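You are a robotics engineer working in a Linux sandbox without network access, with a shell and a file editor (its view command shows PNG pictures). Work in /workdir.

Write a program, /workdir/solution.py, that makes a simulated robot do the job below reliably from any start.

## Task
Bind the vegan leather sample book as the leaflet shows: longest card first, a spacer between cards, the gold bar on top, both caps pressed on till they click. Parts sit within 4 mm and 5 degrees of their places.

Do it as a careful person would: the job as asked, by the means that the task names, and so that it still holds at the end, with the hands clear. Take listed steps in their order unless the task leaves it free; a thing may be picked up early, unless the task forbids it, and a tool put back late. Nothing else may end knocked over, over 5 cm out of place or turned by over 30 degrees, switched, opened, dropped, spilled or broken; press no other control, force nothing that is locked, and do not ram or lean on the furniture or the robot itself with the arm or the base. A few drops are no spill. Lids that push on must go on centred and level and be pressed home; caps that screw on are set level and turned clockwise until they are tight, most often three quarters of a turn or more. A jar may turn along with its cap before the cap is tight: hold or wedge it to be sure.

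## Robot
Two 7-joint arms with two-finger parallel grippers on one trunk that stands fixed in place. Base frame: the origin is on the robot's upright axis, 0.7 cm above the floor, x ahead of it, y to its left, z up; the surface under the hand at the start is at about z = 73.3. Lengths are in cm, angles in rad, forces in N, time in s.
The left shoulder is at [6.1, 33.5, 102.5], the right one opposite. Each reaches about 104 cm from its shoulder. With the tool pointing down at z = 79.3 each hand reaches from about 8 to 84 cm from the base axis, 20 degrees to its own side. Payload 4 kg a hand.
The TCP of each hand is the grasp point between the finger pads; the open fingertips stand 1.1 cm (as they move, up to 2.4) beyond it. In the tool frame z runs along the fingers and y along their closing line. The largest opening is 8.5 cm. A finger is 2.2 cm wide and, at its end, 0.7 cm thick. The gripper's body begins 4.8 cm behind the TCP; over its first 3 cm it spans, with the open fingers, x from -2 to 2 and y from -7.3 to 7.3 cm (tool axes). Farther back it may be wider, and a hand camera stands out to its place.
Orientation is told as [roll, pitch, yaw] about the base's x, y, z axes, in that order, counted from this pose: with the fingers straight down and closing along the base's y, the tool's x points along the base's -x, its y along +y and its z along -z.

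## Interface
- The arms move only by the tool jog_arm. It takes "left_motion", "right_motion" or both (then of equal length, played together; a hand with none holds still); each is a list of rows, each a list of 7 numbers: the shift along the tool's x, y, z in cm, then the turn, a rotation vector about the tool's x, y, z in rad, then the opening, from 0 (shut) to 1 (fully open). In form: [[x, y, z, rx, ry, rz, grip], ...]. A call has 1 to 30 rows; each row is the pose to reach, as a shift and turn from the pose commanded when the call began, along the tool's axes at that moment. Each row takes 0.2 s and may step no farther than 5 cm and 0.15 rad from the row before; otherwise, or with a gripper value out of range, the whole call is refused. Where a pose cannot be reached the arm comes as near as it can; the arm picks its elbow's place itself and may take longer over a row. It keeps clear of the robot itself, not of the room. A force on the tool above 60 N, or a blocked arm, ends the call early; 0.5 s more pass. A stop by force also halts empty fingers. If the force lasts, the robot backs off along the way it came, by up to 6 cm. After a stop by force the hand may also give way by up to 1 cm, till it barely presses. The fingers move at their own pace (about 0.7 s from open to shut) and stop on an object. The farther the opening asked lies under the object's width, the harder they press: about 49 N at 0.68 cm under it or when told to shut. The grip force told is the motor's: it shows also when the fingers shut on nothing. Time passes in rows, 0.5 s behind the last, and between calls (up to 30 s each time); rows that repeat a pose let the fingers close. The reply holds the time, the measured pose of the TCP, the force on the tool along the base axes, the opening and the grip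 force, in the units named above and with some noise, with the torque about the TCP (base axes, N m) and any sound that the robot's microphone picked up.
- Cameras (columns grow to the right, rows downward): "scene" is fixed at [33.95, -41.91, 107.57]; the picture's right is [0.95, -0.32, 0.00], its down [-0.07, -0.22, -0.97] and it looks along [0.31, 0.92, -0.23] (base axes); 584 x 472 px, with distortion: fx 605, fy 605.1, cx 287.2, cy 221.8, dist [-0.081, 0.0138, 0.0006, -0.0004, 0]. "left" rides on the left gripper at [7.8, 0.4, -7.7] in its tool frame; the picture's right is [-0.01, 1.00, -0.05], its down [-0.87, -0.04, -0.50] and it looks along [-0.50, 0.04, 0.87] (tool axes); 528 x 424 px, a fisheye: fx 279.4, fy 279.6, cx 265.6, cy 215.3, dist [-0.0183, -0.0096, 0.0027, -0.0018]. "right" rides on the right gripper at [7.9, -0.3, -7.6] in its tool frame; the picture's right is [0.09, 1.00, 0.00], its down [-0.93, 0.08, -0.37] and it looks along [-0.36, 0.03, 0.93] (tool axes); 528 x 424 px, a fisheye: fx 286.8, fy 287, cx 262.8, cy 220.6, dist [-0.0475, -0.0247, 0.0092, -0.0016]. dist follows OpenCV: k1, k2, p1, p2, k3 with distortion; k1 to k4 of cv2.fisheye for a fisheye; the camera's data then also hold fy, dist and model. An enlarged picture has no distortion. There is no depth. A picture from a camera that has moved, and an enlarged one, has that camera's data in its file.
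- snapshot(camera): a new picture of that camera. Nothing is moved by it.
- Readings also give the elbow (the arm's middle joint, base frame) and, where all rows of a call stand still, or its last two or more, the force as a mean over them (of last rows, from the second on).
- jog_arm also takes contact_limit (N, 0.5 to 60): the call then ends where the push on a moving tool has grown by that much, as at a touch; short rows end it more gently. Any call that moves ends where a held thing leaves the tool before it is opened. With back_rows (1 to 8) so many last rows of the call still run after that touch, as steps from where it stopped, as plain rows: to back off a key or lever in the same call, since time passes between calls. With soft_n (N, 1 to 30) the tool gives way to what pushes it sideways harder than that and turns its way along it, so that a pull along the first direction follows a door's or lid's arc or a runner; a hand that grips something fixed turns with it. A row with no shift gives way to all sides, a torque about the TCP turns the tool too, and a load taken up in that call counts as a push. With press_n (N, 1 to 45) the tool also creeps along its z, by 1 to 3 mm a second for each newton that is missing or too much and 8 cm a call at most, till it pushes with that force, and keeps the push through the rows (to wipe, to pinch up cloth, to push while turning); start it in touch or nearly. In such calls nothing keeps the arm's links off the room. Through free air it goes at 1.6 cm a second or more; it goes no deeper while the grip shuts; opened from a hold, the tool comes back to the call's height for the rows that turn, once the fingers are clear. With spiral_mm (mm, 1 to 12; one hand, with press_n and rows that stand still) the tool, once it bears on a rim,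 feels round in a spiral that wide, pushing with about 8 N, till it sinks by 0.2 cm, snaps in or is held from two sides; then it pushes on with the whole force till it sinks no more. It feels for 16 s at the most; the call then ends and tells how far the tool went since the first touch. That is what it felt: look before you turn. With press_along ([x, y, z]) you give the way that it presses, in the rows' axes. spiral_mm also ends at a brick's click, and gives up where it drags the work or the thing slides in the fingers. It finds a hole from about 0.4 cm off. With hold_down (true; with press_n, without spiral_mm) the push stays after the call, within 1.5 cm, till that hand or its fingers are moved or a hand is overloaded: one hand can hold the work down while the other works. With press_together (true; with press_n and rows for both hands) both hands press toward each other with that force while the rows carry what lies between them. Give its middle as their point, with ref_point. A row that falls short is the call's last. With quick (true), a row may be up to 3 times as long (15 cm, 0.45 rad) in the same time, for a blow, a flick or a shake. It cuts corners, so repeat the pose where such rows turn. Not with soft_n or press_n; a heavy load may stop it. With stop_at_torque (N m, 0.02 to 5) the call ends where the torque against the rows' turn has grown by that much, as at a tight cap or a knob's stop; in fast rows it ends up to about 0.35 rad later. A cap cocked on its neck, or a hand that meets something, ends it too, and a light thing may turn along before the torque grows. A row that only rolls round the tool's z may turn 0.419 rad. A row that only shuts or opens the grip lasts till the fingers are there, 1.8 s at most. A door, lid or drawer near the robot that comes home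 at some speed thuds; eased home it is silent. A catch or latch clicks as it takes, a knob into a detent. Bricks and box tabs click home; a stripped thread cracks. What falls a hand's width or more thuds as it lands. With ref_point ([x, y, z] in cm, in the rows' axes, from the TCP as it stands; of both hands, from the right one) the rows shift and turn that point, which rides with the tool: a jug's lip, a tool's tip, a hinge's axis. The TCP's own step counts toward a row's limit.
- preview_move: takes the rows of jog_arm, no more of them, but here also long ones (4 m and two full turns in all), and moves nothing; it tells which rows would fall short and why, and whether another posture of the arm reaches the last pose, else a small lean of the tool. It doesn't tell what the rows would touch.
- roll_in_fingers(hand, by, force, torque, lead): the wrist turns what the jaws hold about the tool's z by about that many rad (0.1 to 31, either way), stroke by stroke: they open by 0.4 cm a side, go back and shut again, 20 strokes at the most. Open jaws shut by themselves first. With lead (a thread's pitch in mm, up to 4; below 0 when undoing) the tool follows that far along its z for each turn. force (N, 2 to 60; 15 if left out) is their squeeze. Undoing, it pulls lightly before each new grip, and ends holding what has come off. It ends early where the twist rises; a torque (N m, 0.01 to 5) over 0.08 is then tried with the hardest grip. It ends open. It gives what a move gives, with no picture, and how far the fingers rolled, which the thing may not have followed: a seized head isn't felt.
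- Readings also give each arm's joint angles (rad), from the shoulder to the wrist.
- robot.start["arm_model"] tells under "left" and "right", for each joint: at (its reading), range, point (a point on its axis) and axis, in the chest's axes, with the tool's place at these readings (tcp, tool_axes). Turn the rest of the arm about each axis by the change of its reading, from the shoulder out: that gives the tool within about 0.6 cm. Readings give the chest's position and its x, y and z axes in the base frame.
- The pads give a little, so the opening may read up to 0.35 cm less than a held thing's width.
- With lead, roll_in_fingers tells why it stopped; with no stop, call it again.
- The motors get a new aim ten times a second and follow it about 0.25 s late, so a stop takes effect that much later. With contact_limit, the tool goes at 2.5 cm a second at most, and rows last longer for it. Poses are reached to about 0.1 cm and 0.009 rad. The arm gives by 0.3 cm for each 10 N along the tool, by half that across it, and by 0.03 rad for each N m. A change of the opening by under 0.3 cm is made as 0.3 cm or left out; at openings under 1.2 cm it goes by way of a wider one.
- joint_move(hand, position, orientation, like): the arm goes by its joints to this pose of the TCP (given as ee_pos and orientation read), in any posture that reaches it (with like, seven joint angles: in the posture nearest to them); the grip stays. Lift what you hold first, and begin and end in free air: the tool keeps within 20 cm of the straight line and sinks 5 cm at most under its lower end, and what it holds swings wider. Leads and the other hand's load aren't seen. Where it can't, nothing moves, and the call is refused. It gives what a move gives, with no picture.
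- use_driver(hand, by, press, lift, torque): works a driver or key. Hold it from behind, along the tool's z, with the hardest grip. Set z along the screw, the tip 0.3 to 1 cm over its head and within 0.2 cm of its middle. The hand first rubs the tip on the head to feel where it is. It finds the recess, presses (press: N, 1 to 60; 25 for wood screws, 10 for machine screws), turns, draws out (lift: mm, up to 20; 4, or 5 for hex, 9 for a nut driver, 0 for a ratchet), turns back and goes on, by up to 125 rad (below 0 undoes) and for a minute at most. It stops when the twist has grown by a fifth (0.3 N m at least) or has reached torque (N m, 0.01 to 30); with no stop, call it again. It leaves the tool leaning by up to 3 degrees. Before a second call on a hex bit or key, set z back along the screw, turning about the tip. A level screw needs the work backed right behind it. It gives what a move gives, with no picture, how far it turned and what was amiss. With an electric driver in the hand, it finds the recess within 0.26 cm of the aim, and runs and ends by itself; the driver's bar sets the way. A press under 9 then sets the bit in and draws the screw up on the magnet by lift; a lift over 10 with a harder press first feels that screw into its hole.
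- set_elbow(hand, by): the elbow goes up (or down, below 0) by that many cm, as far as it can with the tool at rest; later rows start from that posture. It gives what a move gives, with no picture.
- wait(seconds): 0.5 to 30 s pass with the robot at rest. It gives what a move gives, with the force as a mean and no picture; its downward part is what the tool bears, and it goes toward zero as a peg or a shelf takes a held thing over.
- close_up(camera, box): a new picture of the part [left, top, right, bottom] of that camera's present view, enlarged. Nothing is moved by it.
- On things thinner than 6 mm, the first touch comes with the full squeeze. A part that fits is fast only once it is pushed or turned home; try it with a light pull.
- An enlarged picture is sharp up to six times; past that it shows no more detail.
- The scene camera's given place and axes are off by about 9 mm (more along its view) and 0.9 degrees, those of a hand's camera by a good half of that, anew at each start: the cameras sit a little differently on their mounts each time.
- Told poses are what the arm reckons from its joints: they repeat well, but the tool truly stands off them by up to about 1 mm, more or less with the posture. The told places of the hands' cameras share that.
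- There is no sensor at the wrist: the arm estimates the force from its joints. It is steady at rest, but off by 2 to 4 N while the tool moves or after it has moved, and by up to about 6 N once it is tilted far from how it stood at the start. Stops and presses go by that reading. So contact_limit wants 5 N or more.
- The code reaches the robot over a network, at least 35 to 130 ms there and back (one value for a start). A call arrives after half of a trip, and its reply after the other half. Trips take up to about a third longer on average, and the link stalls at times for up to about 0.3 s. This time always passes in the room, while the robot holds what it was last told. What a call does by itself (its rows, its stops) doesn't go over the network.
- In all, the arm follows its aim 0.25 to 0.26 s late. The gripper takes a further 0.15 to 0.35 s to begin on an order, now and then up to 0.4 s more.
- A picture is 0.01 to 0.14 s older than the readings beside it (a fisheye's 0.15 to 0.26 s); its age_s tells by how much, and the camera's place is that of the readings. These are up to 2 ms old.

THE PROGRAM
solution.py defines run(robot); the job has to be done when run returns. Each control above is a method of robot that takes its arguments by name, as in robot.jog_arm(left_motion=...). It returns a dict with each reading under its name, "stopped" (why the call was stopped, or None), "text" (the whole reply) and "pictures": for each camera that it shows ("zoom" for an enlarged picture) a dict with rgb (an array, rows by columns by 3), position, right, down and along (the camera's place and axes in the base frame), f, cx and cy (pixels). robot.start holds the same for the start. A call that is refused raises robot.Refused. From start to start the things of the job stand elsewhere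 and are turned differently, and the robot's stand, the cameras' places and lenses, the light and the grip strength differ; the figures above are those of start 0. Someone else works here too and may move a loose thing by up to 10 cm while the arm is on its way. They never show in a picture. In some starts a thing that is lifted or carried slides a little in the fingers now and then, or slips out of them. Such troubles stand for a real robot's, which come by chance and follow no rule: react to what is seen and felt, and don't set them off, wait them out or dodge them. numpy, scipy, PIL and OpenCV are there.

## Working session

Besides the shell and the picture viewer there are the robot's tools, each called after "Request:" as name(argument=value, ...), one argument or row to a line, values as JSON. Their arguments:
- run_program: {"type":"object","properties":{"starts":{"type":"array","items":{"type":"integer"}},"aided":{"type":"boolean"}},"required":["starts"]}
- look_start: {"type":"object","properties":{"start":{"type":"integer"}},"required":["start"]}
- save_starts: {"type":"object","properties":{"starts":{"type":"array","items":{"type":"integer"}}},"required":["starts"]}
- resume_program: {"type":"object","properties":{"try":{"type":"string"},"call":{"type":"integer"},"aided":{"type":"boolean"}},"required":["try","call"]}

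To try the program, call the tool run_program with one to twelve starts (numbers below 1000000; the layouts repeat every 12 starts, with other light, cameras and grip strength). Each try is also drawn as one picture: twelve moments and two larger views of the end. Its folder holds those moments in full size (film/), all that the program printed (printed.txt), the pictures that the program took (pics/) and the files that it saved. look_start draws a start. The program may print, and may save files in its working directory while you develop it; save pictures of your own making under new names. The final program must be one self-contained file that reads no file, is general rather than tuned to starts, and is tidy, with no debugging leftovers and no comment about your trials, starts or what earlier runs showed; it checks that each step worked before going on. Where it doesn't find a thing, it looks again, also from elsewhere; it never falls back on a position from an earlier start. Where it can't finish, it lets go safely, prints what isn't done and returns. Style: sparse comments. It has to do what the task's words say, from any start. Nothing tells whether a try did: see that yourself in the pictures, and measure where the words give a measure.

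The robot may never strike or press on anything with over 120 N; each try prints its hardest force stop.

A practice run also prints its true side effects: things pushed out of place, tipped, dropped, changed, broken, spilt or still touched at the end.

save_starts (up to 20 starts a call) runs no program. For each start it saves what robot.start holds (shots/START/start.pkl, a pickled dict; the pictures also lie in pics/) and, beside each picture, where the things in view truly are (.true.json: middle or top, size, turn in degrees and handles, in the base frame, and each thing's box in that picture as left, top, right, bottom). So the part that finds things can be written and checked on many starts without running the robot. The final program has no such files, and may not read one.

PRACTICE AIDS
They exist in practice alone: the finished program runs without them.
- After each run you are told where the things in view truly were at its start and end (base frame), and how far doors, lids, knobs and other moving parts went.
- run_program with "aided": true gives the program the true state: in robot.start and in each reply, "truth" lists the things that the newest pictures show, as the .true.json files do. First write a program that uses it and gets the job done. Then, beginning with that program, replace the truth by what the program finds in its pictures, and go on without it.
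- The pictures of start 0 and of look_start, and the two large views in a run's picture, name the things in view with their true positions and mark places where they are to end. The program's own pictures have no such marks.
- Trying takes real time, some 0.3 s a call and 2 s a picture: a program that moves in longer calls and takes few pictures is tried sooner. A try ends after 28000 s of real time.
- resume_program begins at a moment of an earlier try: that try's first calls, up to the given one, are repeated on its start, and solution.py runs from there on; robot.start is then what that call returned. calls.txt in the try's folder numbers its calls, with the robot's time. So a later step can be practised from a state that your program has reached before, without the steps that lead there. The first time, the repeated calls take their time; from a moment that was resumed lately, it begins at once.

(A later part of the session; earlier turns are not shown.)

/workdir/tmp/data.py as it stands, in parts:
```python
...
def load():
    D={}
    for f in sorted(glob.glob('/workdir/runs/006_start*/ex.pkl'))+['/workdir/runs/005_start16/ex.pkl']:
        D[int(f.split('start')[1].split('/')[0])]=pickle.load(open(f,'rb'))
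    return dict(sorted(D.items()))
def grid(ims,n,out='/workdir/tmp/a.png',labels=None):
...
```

```bash
cd /workdir && cat src/c_find.py && cat lib0.py
```

```text
# ---------------------------------------------------------------- finding things

HALF_TURN = np.radians(np.arange(0, 180, 5))
HOLES = np.array([[0, -PITCH / 2, 0], [0, PITCH / 2, 0]])


TIPS = np.vstack([circle(y, POST_TIP) for y in HOLES[:, 1]])
BOARD = rectangle(-BASE_LENGTH / 2, BASE_LENGTH / 2, BASE_WIDTH / 2, wall=BASE_HEIGHT, step=0.3)
RIM = circle(0, CAP_RADIUS, count=48)


def label_outline(rank):
    end = STRIP / 2 - LENGTHS[rank]
    return rectangle(end + LABEL[0], end + LABEL[1], LABEL[2], z=LEATHER)


def outline_of(part):
    if part.kind == "cap":
        return RIM
    wall = THICK[part.kind]
    if part.kind != "card":
        return strip_outline(wall)
    half, end = WIDTH / 2, STRIP / 2 - LENGTHS[part.rank]
    rows = [circle(y, HOLE, -1, wall) for y in HOLES[:, 1]]
    rows += [line((STRIP / 2, -half), (STRIP / 2, half), (1, 0), wall=wall),
             line((LEATHER_START, -half), (LEATHER_START, half), (1, 0), LEATHER, LEATHER, 0.4),
             line((end + LABEL[1], -LABEL[2]), (end + LABEL[1], LABEL[2]), (1, 0), LEATHER)]
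    for side in (-1, 1):
        y = side * half
        rows += [line((LEATHER_START, y), (STRIP / 2, y), (0, side), wall=wall),
                 line((end, y - side * 0.06), (LEATHER_START, y - side * 0.06), (0, side),
                      LEATHER, LEATHER, 0.8)]
    return np.vstack(rows)


def plain_colour(view, part, xs, ys, z=0.0):
    """The colour of a patch of the part, or None if it is hidden or patterned."""
    colours, clear = view.patch(part, xs, ys, z)
    if clear.mean() < 0.5:
        return None
    colour = np.median(colours[clear], axis=0)
    spread = np.percentile(abs(colours[clear] - colour).max(1), 90)
    return colour if spread < 0.2 * (colour.max() + 40) else None


def face_colour(view, strip):
    return plain_colour(view, strip, np.linspace(-0.7, 0.7, 9), np.linspace(-1.1, 1.1, 12))


def as_card(view, strip):
    """The card whose tab this strip is: two straight sides run from it to a printed label."""
    xs = np.arange(LEATHER_START - 0.3, -LENGTHS[0] - 0.5, -0.05)
    ys = np.arange(-3.2, 3.21, 0.05)
    inner = abs(ys) < 1.75
    cards = []
    for card in (strip, strip.reversed()):
        colours, clear = view.patch(card, xs, ys, LEATHER)
        colours = np.log(cv2.GaussianBlur(colours, (0, 0), 0.8) + 20)
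        columns = np.maximum(clear[:, inner].sum(1), 15)
        rise = (np.roll(colours, -2, 0) - np.roll(colours, 2, 0)).max(2)
        rise = (np.clip(rise, 0, 0.2) * clear)[:, inner].sum(1) / columns
        across = abs(np.roll(colours, -2, 1) - np.roll(colours, 2, 1)).max(2)
        print_ = (np.clip(across, 0, 0.3) * clear)[:, inner].sum(1) / columns
        sides = np.mean([(across[:, band].max(1) > 0.08) | ~clear[:, band].all(1)
                         for band in (abs(ys - y) < 0.27 for y in (-WIDTH / 2, WIDTH / 2))], axis=0)
        for k in range(30, len(xs) - 18):
            grain = np.median(print_[:k])
            if rise[k] > 0.09 and rise[k] >= rise[k - 5:k + 6].max() and print_[k + 5:k + 14].mean() > 1.5 * grain + 0.02:
                misses = abs(LENGTHS - (STRIP / 2 + LABEL[1] - xs[k]))
                if misses.min() < 0.5 and sides[:k].mean() > 0.7:
                    card = replace(card, kind="card", rank=int(misses.argmin()))
                    cards.append(fit([view], card, outline_of(card), grow=0.1, tilt=0.02))
                break
    return max(cards, key=lambda c: c.quality, default=None)


def find_strips(view, middle, half, scales, least=0.6):
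    outline = strip_outline(0.3)
    found = []
    for strip in Plan(view, middle, half, 8).find("strip", outline, scales, HALF_TURN, least):
        if face_colour(view, strip) is not None:
            found.append(fit([view], strip, outline, grow=0.1, tilt=0.02))
    found.sort(key=lambda s: -s.quality)
    return [s for s in found if s.quality > 0.65 and face_colour(view, s) is not None]


def hue(colour):
    """Red and blue against green, in logarithms: a colour apart from its brightness."""
    c = np.log(np.asarray(colour, float) + 8)
    return c[..., [0, 2]] - c[..., [1]]


def commonest_hue(colours):
    hues = hue(colours)
    counts, us, vs = np.histogram2d(*hues.T, bins=np.arange(-1.2, 1.21, 0.04))
    i, j = np.unravel_index(cv2.GaussianBlur(counts, (0, 0), 1).argmax(), counts.shape)
    return np.array([us[i], vs[j]]) + 0.02


def colours_along(view, part, outline, outward):
    points = outline[:, :3] + outward * outline[:, [3, 4, 5]] * [1, 1, 0]
    colours, clear = view.pixels(view.project(part.at(points))[None])
    return colours[clear]


def find_boards(view, middle, half, scale, white, table_hue):
    """Dark wooden boards of the base's size that lie on the table."""
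    boards = []
    for board in Plan(view, middle, half, 3).find("base", BOARD, [scale], np.radians(np.arange(0, 180, 2)), 0.3, 3, 8):
        board = fit([view], board, BOARD, reaches=(0.6, 0.4, 0.25, 0.2))
        inside, outside = colours_along(view, board, BOARD, -0.4), colours_along(view, board, BOARD, 1.1)
        if min(len(inside), len(outside)) < 0.6 * len(BOARD):
            continue
        tint = hue(inside) - hue(white)
        wood = np.mean((tint[:, 0] - tint[:, 1] > -0.08) & (tint[:, 0] > 0) & (inside.mean(1) < 0.68 * white.mean()))
        table = np.mean(np.linalg.norm(hue(outside) - table_hue, axis=1) < 0.2)
        board.dbg=(board.quality,wood,table)
        if wood > 0.55 and table > 0.5 and board.quality > 0.4:
            boards.append(replace(board, quality=board.quality * wood * table * len(inside) / len(BOARD)))
            boards[-1].dbg=board.dbg
    return boards


def find_caps(view, middle, half, scale, white, least=0.5):
    """Upright caps: a round rim about a dome that shines without a colour of its own."""
    caps = []
    res = float(np.clip(0.6 * view.f / norm(view.p - middle), 8, 14))
    for cap in Plan(view, middle, half, res).find("cap", RIM, scale * np.array([0.95, 1, 1.06]), [0], 0.35, 0.7, 12):
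        first=cap.quality
        cap = fit([view], cap, RIM, grow=0.05, reaches=(0.15, 0.08, 0.05))
        dome = np.vstack([colours_along(view, cap, RIM, -d) for d in (0.15, 0.3, 0.45, 0.6, 0.7)])
        centre = colours_along(view, cap, RIM, -0.62)
        if cap.quality < least or len(centre) < 24:
            continue
        tint = np.median(hue(dome), axis=0) - hue(white)
        dim, bright = np.percentile(dome.mean(1), [5, 97]) / white.mean()
        cap.dbg=(first,cap.quality,*tint,dim,bright,centre.mean()/white.mean(),cap.scale/scale)
        if norm(tint) < 0.25 and bright > 0.7:
            caps.append(cap)
    return caps


def calibrate(views, sightings, mount, scale):
    """The camera's error and the kit's scale, from strips seen in several views."""
    tracks = []
    for n, (view, strips) in enumerate(zip(views, sightings)):
        spots = [view.project(s.at(HOLES)) for s in strips]
        view.set_mount(mount)
        level = np.median([t["pose"][2] for t in tracks] or [s.p[2] for s in strips])
        holes = [np.array([view.slid_to(view.p + r, level) for r in view.rays(uv)]) for uv in spots]
        poses = [np.append(h.mean(0), np.arctan2(*(h[0] - h[1])[:2] * [1, -1])) for h in holes]
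        pairs = [(k, t, (t["pose"] - pose)[:2]) for k, pose in enumerate(poses) for t in tracks
                 if norm((t["pose"] - pose)[:2]) < 3 and abs(np.sin(t["pose"][3] - pose[3])) < 0.08]
        agreeing = max(([q for q in pairs if norm(q[2] - shift) < 1.2] for _, _, shift in pairs),
                       key=len, default=[])
        for k, track, _ in agreeing:
            same_way = np.cos(track["pose"][3] - poses[k][3]) > 0
            track["seen"].append((n, spots[k] if same_way else spots[k][::-1]))
        tracks += [dict(pose=pose, seen=[(n, spots[k])]) for k, pose in enumerate(poses)
                   if all(k != q[0] for q in agreeing)]
        shared = [t for t in tracks if len(t["seen"]) > 1]
        if not shared:
            continue
        owner, seen = zip(*[(k, s) for k, t in enumerate(shared) for s in t["seen"]])
        told_R = np.array([views[k].told_R for k, _ in seen])
        told_p = np.array([views[k].told_p for k, _ in seen])
        bearings = np.array([(uv - views[k].c) / views[k].f for k, uv in seen])

        def misses(x):
            pose = x[7:].reshape(-1, 4)[list(owner)]
            arm = x[6] * PITCH / 2 * np.column_stack([-np.sin(pose[:, 3]), np.cos(pose[:, 3]), 0 * pose[:, 3]])
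            points = np.stack([pose[:, :3] - arm, pose[:, :3] + arm], 1)
            q = (points - (told_p + told_R @ x[3:6])[:, None]) @ (told_R @ turn(x[:3]))
            miss = (q[..., :2] / q[..., 2:] - bearings).ravel() / 0.002
            return np.concatenate([miss, x[:3] / 0.015, x[3:6] / 0.8])

        start = np.concatenate([mount, [scale], *[t["pose"] for t in shared]])
        result = least_squares(misses, start, loss="soft_l1", x_scale="jac", max_nfev=60)
        mount, scale = result.x[:6], result.x[6]
        for track, pose in zip(shared, result.x[7:].reshape(-1, 4)):
            track["pose"] = pose
    return mount, scale, shared, result
import numpy as np, cv2, pickle, time
from scipy.spatial.transform import Rotation as Rot
R0=np.diag([-1.,1,-1])
def Rof(o): return Rot.from_euler('xyz',o).as_matrix()@R0
def lean(psi,th):
    psi=np.radians(psi);th=np.radians(th)
    z=np.array([np.sin(th)*np.cos(psi),np.sin(th)*np.sin(psi),-np.cos(th)])
    x=np.array([np.cos(th)*np.cos(psi),np.cos(th)*np.sin(psi),np.sin(th)])
    return np.c_[x,np.cross(z,x),z]
class Arm:
    def __init__(s,robot,hand='left'):
        s.r=robot;s.h=hand;s.g=1.0;s.take(robot.start);s.pics=[]
    def take(s,r):
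        s.last=r;s.p=np.array(r[s.h+'_ee_pos']);s.R=Rof(r[s.h+'_orientation'])
    def go(s,p,R=None,g=None,step=3.0,hold=0,rv=None,**kw):
        R=s.R if R is None else R; g=s.g if g is None else g
        p=np.array(p,float)
        d=s.R.T@(p-s.p); rv=Rot.from_matrix(s.R.T@R).as_rotvec() if rv is None else np.array(rv)
        n=int(max(1,np.ceil(np.linalg.norm(d)/step),np.ceil(np.linalg.norm(rv)/0.13)))
        rows=[list(d*k/n)+list(rv*k/n)+[g] for k in list(range(1,n+1))+[n]*hold]
        r=s.r.jog_arm(**{s.h+'_motion':rows},**kw)
        s.take(r);s.g=g
        print('go',p.round(2),'err',(s.p-p).round(2),Rot.from_matrix(s.R@R.T).as_rotvec().round(3),r['stopped'],r[s.h+'_joint angles'],r[s.h+'_wrist_force'],r[s.h+'_grip_width'])
        return r
    def pic(s,box=None,tag='',cam=None):
        cam=cam or s.h
        if box is None: r=s.r.snapshot(camera=cam);p=dict(r['pictures'][cam])
        else: r=s.r.close_up(camera=cam,box=box);p=dict(r['pictures']['zoom'])
        p['tp']=s.p;p['tR']=s.R;p['tag']=tag;p['w']=s.last[s.h+'_grip_width'];p['truth']=r.get('truth');p['cam']=cam
        print('pic',len(s.pics),tag,box,p['f'],p['cx'],p['cy'],p['rgb'].shape,(s.R.T@(p['position']-s.p)).round(2),list(r.keys())[:6])
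        s.pics.append(p);return p
from scipy.optimize import least_squares
class Kin:
    def __init__(s,start,hand='left'):
        m=start['arm_model'][hand]
        s.at=np.array(m['at']);s.rng=np.array(m['range']);s.pt=np.array(m['point']);s.ax=np.array(m['axis']);s.tcp=np.array(m['tcp']);s.T=np.array(m['tool_axes']).T
        s.o=np.array(start['chest position'])
    def fk(s,q):
        Rs=Rot.from_rotvec(s.ax*(q-s.at)[:,None]).as_matrix()
        p=s.tcp;R=s.T
        for k in range(6,-1,-1):
            p=s.pt[k]+Rs[k]@(p-s.pt[k]);R=Rs[k]@R
        return p+s.o,R
    def ik(s,p,R):
        az=np.arctan2(p[1]-s.pt[1][1],p[0]-s.pt[1][0]);psi=np.arctan2(R[0,1],-R[1,1])
        q0=np.array([-az,0.7,0,1.5,0,0.5,np.clip((az-psi+np.pi)%(2*np.pi)-np.pi,-2.8,2.8)])
        def f(q):
            a,B=s.fk(q)
            return np.r_[a-p,30*Rot.from_matrix(B@R.T).as_rotvec(),0.1*q[2],0.07*q[4]]
        r=least_squares(f,q0,bounds=(s.rng[:,0]+0.08,s.rng[:,1]-0.08),max_nfev=60)
        return r.x,np.linalg.norm(r.fun[:6])
def fisheye(p,X):
    c=(np.atleast_2d(X)-p['position'])@np.c_[p['right'],p['down'],p['along']]
    r=np.hypot(c[:,0],c[:,1])+1e-9;t=np.arctan2(r,c[:,2]);k=p['dist']
    td=t*(1+k[0]*t**2+k[1]*t**4+k[2]*t**6+k[3]*t**8)
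    return np.c_[p['cx']+p['f']*td*c[:,0]/r,p['cy']+p['fy']*td*c[:,1]/r]
def fly(L,K,p,R):
    p=np.array(p,float);q,e=K.ik(p,R);t=L.last['clock']
    try: r=L.r.joint_move(hand='left',position=list(p),orientation=list(Rot.from_matrix(R@R0).as_euler('xyz')),like=list(q))
    except L.r.Refused as ex: print('REFUSED',p,q.round(2),e,ex);return
    L.take(r);print('fly',p.round(1),round(e,2),q.round(2),r['left_joint angles'],(L.p-p).round(2),round(r['clock']-t,1),r['stopped'])
    L.take(L.r.wait(seconds=0.5))
def look(L,X,half,tag):
    st=L.r.start;c=dict(st['pictures']['left']);Rs=Rof(st['left_orientation']);M=L.R@Rs.T
    c['position']=L.p+M@(c['position']-st['left_ee_pos'])
    for k in ['right','down','along']: c[k]=M@c[k]
    a=np.linspace(0,6.28,16);uv=fisheye(c,np.array(X)+half*np.c_[np.cos(a),np.sin(a),0*a])
    lo=np.maximum(uv.min(0),0);hi=np.minimum(uv.max(0),[528,424])
    return L.pic([int(lo[0]),int(lo[1]),int(hi[0]),int(hi[1])],tag)
```

```bash
cd /workdir && cat tmp/v.py tmp/data.py tmp/t5.py tmp/mm.py; ls runs; sed -n '/^def run/,$p' solution.py
```

```text
import sys,time;sys.path.insert(0,'/workdir/tmp')
from data import *
import glob
for f in sorted(glob.glob('/workdir/src/[a-y]_*.py')): exec(compile(open(f).read(),f,'exec'))
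np.set_printoptions(suppress=True,precision=3,linewidth=170)
def V(p,m=np.zeros(6)): return View(p,p['tp'],p['tR'],p['w'],m)
def draw(v,items,up=1):
    im=v.image.copy();im[v.clear==0]*=np.array([0.6,1.3,0.6]);im=np.clip(im,0,255).astype(np.uint8)
    im=cv2.resize(im,None,fx=up,fy=up,interpolation=cv2.INTER_CUBIC if up>1 else cv2.INTER_AREA)
    for part,o,txt in items:
        for u in (v.project(part.at(o[:,:3]))+0.5)*up-0.5:
            if 0<=u[0]<im.shape[1]-1 and 0<=u[1]<im.shape[0]-1: im[int(round(u[1])),int(round(u[0]))]=(255,0,255)
        u=v.project(part.p)*up;cv2.putText(im,txt,(int(u[0])-20,int(u[1])),0,0.4,(0,255,0),1)
    return im
import pickle,glob,numpy as np,cv2
def load():
    D={}
    for f in sorted(glob.glob('/workdir/runs/006_start*/ex.pkl'))+['/workdir/runs/005_start16/ex.pkl']:
        D[int(f.split('start')[1].split('/')[0])]=pickle.load(open(f,'rb'))
    return dict(sorted(D.items()))
def grid(ims,n,out='/workdir/tmp/a.png',labels=None):
    H=max(i.shape[0] for i in ims);W=max(i.shape[1] for i in ims)
    M=np.zeros((H*((len(ims)+n-1)//n),W*n,3),np.uint8)
    for k,i in enumerate(ims):
        y,x=k//n*H,k%n*W
        if i.ndim==2: i=np.dstack([i]*3)
        M[y:y+i.shape[0],x:x+i.shape[1]]=np.clip(i[:,:,::-1],0,255)
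        if labels is not None: cv2.putText(M,str(labels[k]),(x+4,y+14),0,0.45,(0,0,255),1)
    cv2.imwrite(out,M)
from v import *
D=load();CAL=pickle.load(open('cal.pkl','rb'));ims=[];lb=[];A=[]
for s,P in D.items():
    m,ts,sc=CAL[s];T=P[0]['truth'];zt=T[0]['foot_top_z'][0]
    vs=[V(p,m) for p in P if p['tag'] in('survey',)]
    mid=lambda v,z:v.slid_to(v.p+v.rays(np.array([264.,264])),z)
    cols=sorted([face_colour(v,f) for v in vs for f in find_strips(v,mid(v,zt+2),24,[sc])],key=lambda c:-c[2])
    white=np.median(cols[:7],0)
    th=commonest_hue(np.vstack([v.image[::4,::4][v.clear[::4,::4]>0] for v in vs[::2]]))
    out=[]
    for v in vs:
        for b in find_boards(v,mid(v,zt+1.6*sc),26,sc,white,th): out.append((round(norm((b.p-T[0]['centre'])[:2]),1),np.round(b.dbg,2).tolist()))
        for c in find_caps(v,mid(v,zt+1.2*sc),24,sc,white): ims.append(v.patch(c,np.arange(2,-2,-1/20),np.arange(2,-2,-1/20))[0]);lb.append(len(lb));A.append([s,*c.p[:2],*c.dbg])
    print(s,white.round(),th-hue(white),out)
grid(ims,20,labels=lb);np.save('caps.npy',A)
import sys,cv2,numpy as np
out=sys.argv[1]; n=int(sys.argv[2]); fs=sys.argv[3:]
ims=[cv2.imread(f) for f in fs]
H=max(i.shape[0] for i in ims);W=max(i.shape[1] for i in ims)
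M=np.zeros((H*((len(ims)+n-1)//n),W*n,3),np.uint8)
for k,i in enumerate(ims):
    y,x=k//n*H,k%n*W
    M[y:y+i.shape[0],x:x+i.shape[1]]=i
    cv2.putText(M,fs[k].split('/')[-1],(x+5,y+16),0,0.5,(0,0,255),1)
cv2.imwrite(out,M)
002_start0
003_start0
005_start16
006_start0
006_start1
006_start10
006_start11
006_start2
006_start3
006_start5
006_start6
006_start7
006_start8
006_start9
007_start0
def run(robot):
    L=Arm(robot);Rr=Arm(robot,'right');K=Kin(robot.start)
    Rr.go([33,-20,106])
    fly(L,K,[55,45,110],lean(0,15))
    c=np.array([74.9,44.9,74.0])
    for d,psi,th in [([-3,0,5],0,30),([-9,0,7],0,30),([0,0,2.5],0,30),([-4,0,7],0,58)]:
        fly(L,K,c+d,lean(psi,th));look(L,c,2,'cap')
    fly(L,K,[60,45,100],lean(0,15))
    L.pic([345,259,375,289],'side','scene');L.pic([436,238,476,290],'side','scene');L.pic([290,295,340,325],'side','scene');L.pic([295,340,350,390],'side','scene')
    pickle.dump(L.pics,open('ex.pkl','wb'))
```

```bash
cd /workdir && ls start0/pics pics shots runs/006_start0 runs/006_start0/pics | head -100; cat start0/pics/*true* 2>/dev/null | head -50; python3 -c "
import pickle
P=pickle.load(open('runs/006_start0/ex.pkl','rb'))
print([p['tag'] for p in P]); 
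for t in P[0]['truth']: print(t)
"
```

```text
pics:

runs/006_start0:
calls.txt
ex.pkl
film
film.png
pics
printed.txt
solution.py

runs/006_start0/pics:
000_left.json
000_left.png
000_right.json
000_right.png
000_scene.json
000_scene.png
007_zoom.json
007_zoom.png
008_zoom.json
008_zoom.png
009_zoom.json
009_zoom.png
013_zoom.json
013_zoom.png
014_zoom.json
014_zoom.png
015_zoom.json
015_zoom.png
018_zoom.json
018_zoom.png
019_zoom.json
019_zoom.png
020_zoom.json
020_zoom.png
024_zoom.json
024_zoom.png
028_zoom.json
028_zoom.png
032_zoom.json
032_zoom.png
035_zoom.json
035_zoom.png
039_zoom.json
039_zoom.png
042_zoom.json
042_zoom.png
046_zoom.json
046_zoom.png
049_zoom.json
049_zoom.png
054_zoom.json
054_zoom.png
058_zoom.json
058_zoom.png
061_zoom.json
061_zoom.png

shots:
0
1
10
100003
11
12
13
16
19
2
20
24
3
31
4
5
6
7
8
9

start0/pics:
000_left.json
000_left.png
000_right.json
000_right.png
000_scene.json
000_scene.png
['survey', 'survey', 'wide', 'survey', 'survey', 'wide', 'survey', 'survey', 'wide', 'cal', 'cal', 'cal', 'cal', 'cal', 'base', 'posts', 'posts', 'cork', 'vinyl', 'pineapple']
{'name': 'sample book base', 'centre': [80.7, 35.2, 76.9], 'size': [7.1, 16.3, 7.3], 'yaw': -86.0, 'tilt': 0, 'foot_top_z': [73.3, 80.6]}
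{'name': 'cork sample card', 'centre': [74.2, 61.5, 75.3], 'size': [5.5, 15.0, 0.5], 'yaw': -111.0, 'tilt': 0, 'foot_top_z': [75.1, 75.6]}
{'name': 'spacer strip', 'centre': [60.4, 45.5, 75.2], 'size': [5.5, 2.0, 0.3], 'yaw': -23.0, 'tilt': 0, 'foot_top_z': [75.1, 75.4]}
{'name': 'vinyl sample card', 'centre': [71.4, 20.1, 75.3], 'size': [5.5, 13.7, 0.5], 'yaw': -107.0, 'tilt': 0, 'foot_top_z': [75.1, 75.6]}
{'name': 'spacer strip', 'centre': [58.8, 41.4, 75.2], 'size': [5.5, 2.0, 0.3], 'yaw': -16.0, 'tilt': 0, 'foot_top_z': [75.1, 75.4]}
{'name': 'pineapple sample card', 'centre': [69.3, 11.1, 75.3], 'size': [5.5, 12.4, 0.5], 'yaw': -107.0, 'tilt': 0, 'foot_top_z': [75.1, 75.6]}
{'name': 'spacer strip', 'centre': [57.0, 37.3, 75.2], 'size': [5.5, 2.0, 0.3], 'yaw': -11.0, 'tilt': 0, 'foot_top_z': [75.1, 75.4]}
{'name': 'grape sample card', 'centre': [72.7, 52.2, 75.3], 'size': [5.5, 11.1, 0.5], 'yaw': -111.0, 'tilt': 0, 'foot_top_z': [75.1, 75.6]}
{'name': 'spacer strip', 'centre': [55.4, 32.4, 75.2], 'size': [5.5, 2.0, 0.3], 'yaw': 174.0, 'tilt': 0, 'foot_top_z': [75.1, 75.4]}
{'name': 'cactus sample card', 'centre': [57.1, 24.5, 75.3], 'size': [5.5, 9.8, 0.5], 'yaw': -107.0, 'tilt': 0, 'foot_top_z': [75.1, 75.6]}
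{'name': 'spacer strip', 'centre': [67.2, 42.8, 75.2], 'size': [5.5, 2.0, 0.3], 'yaw': -12.0, 'tilt': 0, 'foot_top_z': [75.1, 75.4]}
{'name': 'mushroom sample card', 'centre': [61.4, 66.4, 75.3], 'size': [5.5, 8.6, 0.5], 'yaw': -111.0, 'tilt': 0, 'foot_top_z': [75.1, 75.6]}
{'name': 'spacer strip', 'centre': [65.0, 38.4, 75.2], 'size': [5.5, 2.0, 0.3], 'yaw': 164.0, 'tilt': 0, 'foot_top_z': [75.1, 75.4]}
{'name': 'algae sample card', 'centre': [55.6, 15.3, 75.3], 'size': [5.5, 7.3, 0.5], 'yaw': -107.0, 'tilt': 0, 'foot_top_z': [75.1, 75.6]}
{'name': 'spacer strip', 'centre': [63.4, 33.9, 75.2], 'size': [5.5, 2.0, 0.3], 'yaw': 147.0, 'tilt': 0, 'foot_top_z': [75.1, 75.4]}
{'name': 'apple sample card', 'centre': [59.2, 57.4, 75.3], 'size': [5.5, 6.0, 0.5], 'yaw': -111.0, 'tilt': 0, 'foot_top_z': [75.1, 75.6]}
```

View /workdir/start0/pics/000_scene.png

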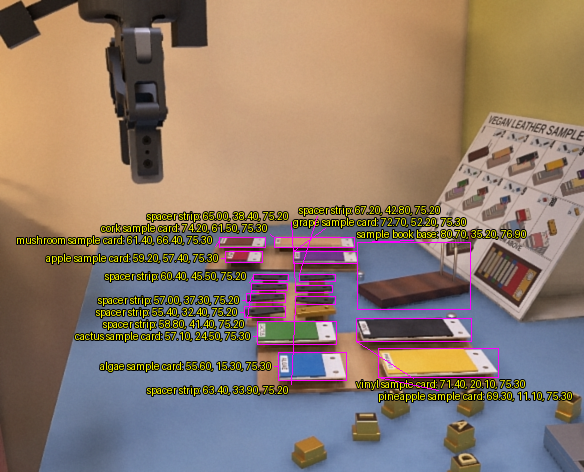

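```bash
cd /workdir/tmp && python3 -c "
from v import *
D=load();P=D[0]
ims=[p['rgb'] for p in P if p['tag'] in ('survey',)]
grid(ims,3)
" 
```

```text
(no output)
```

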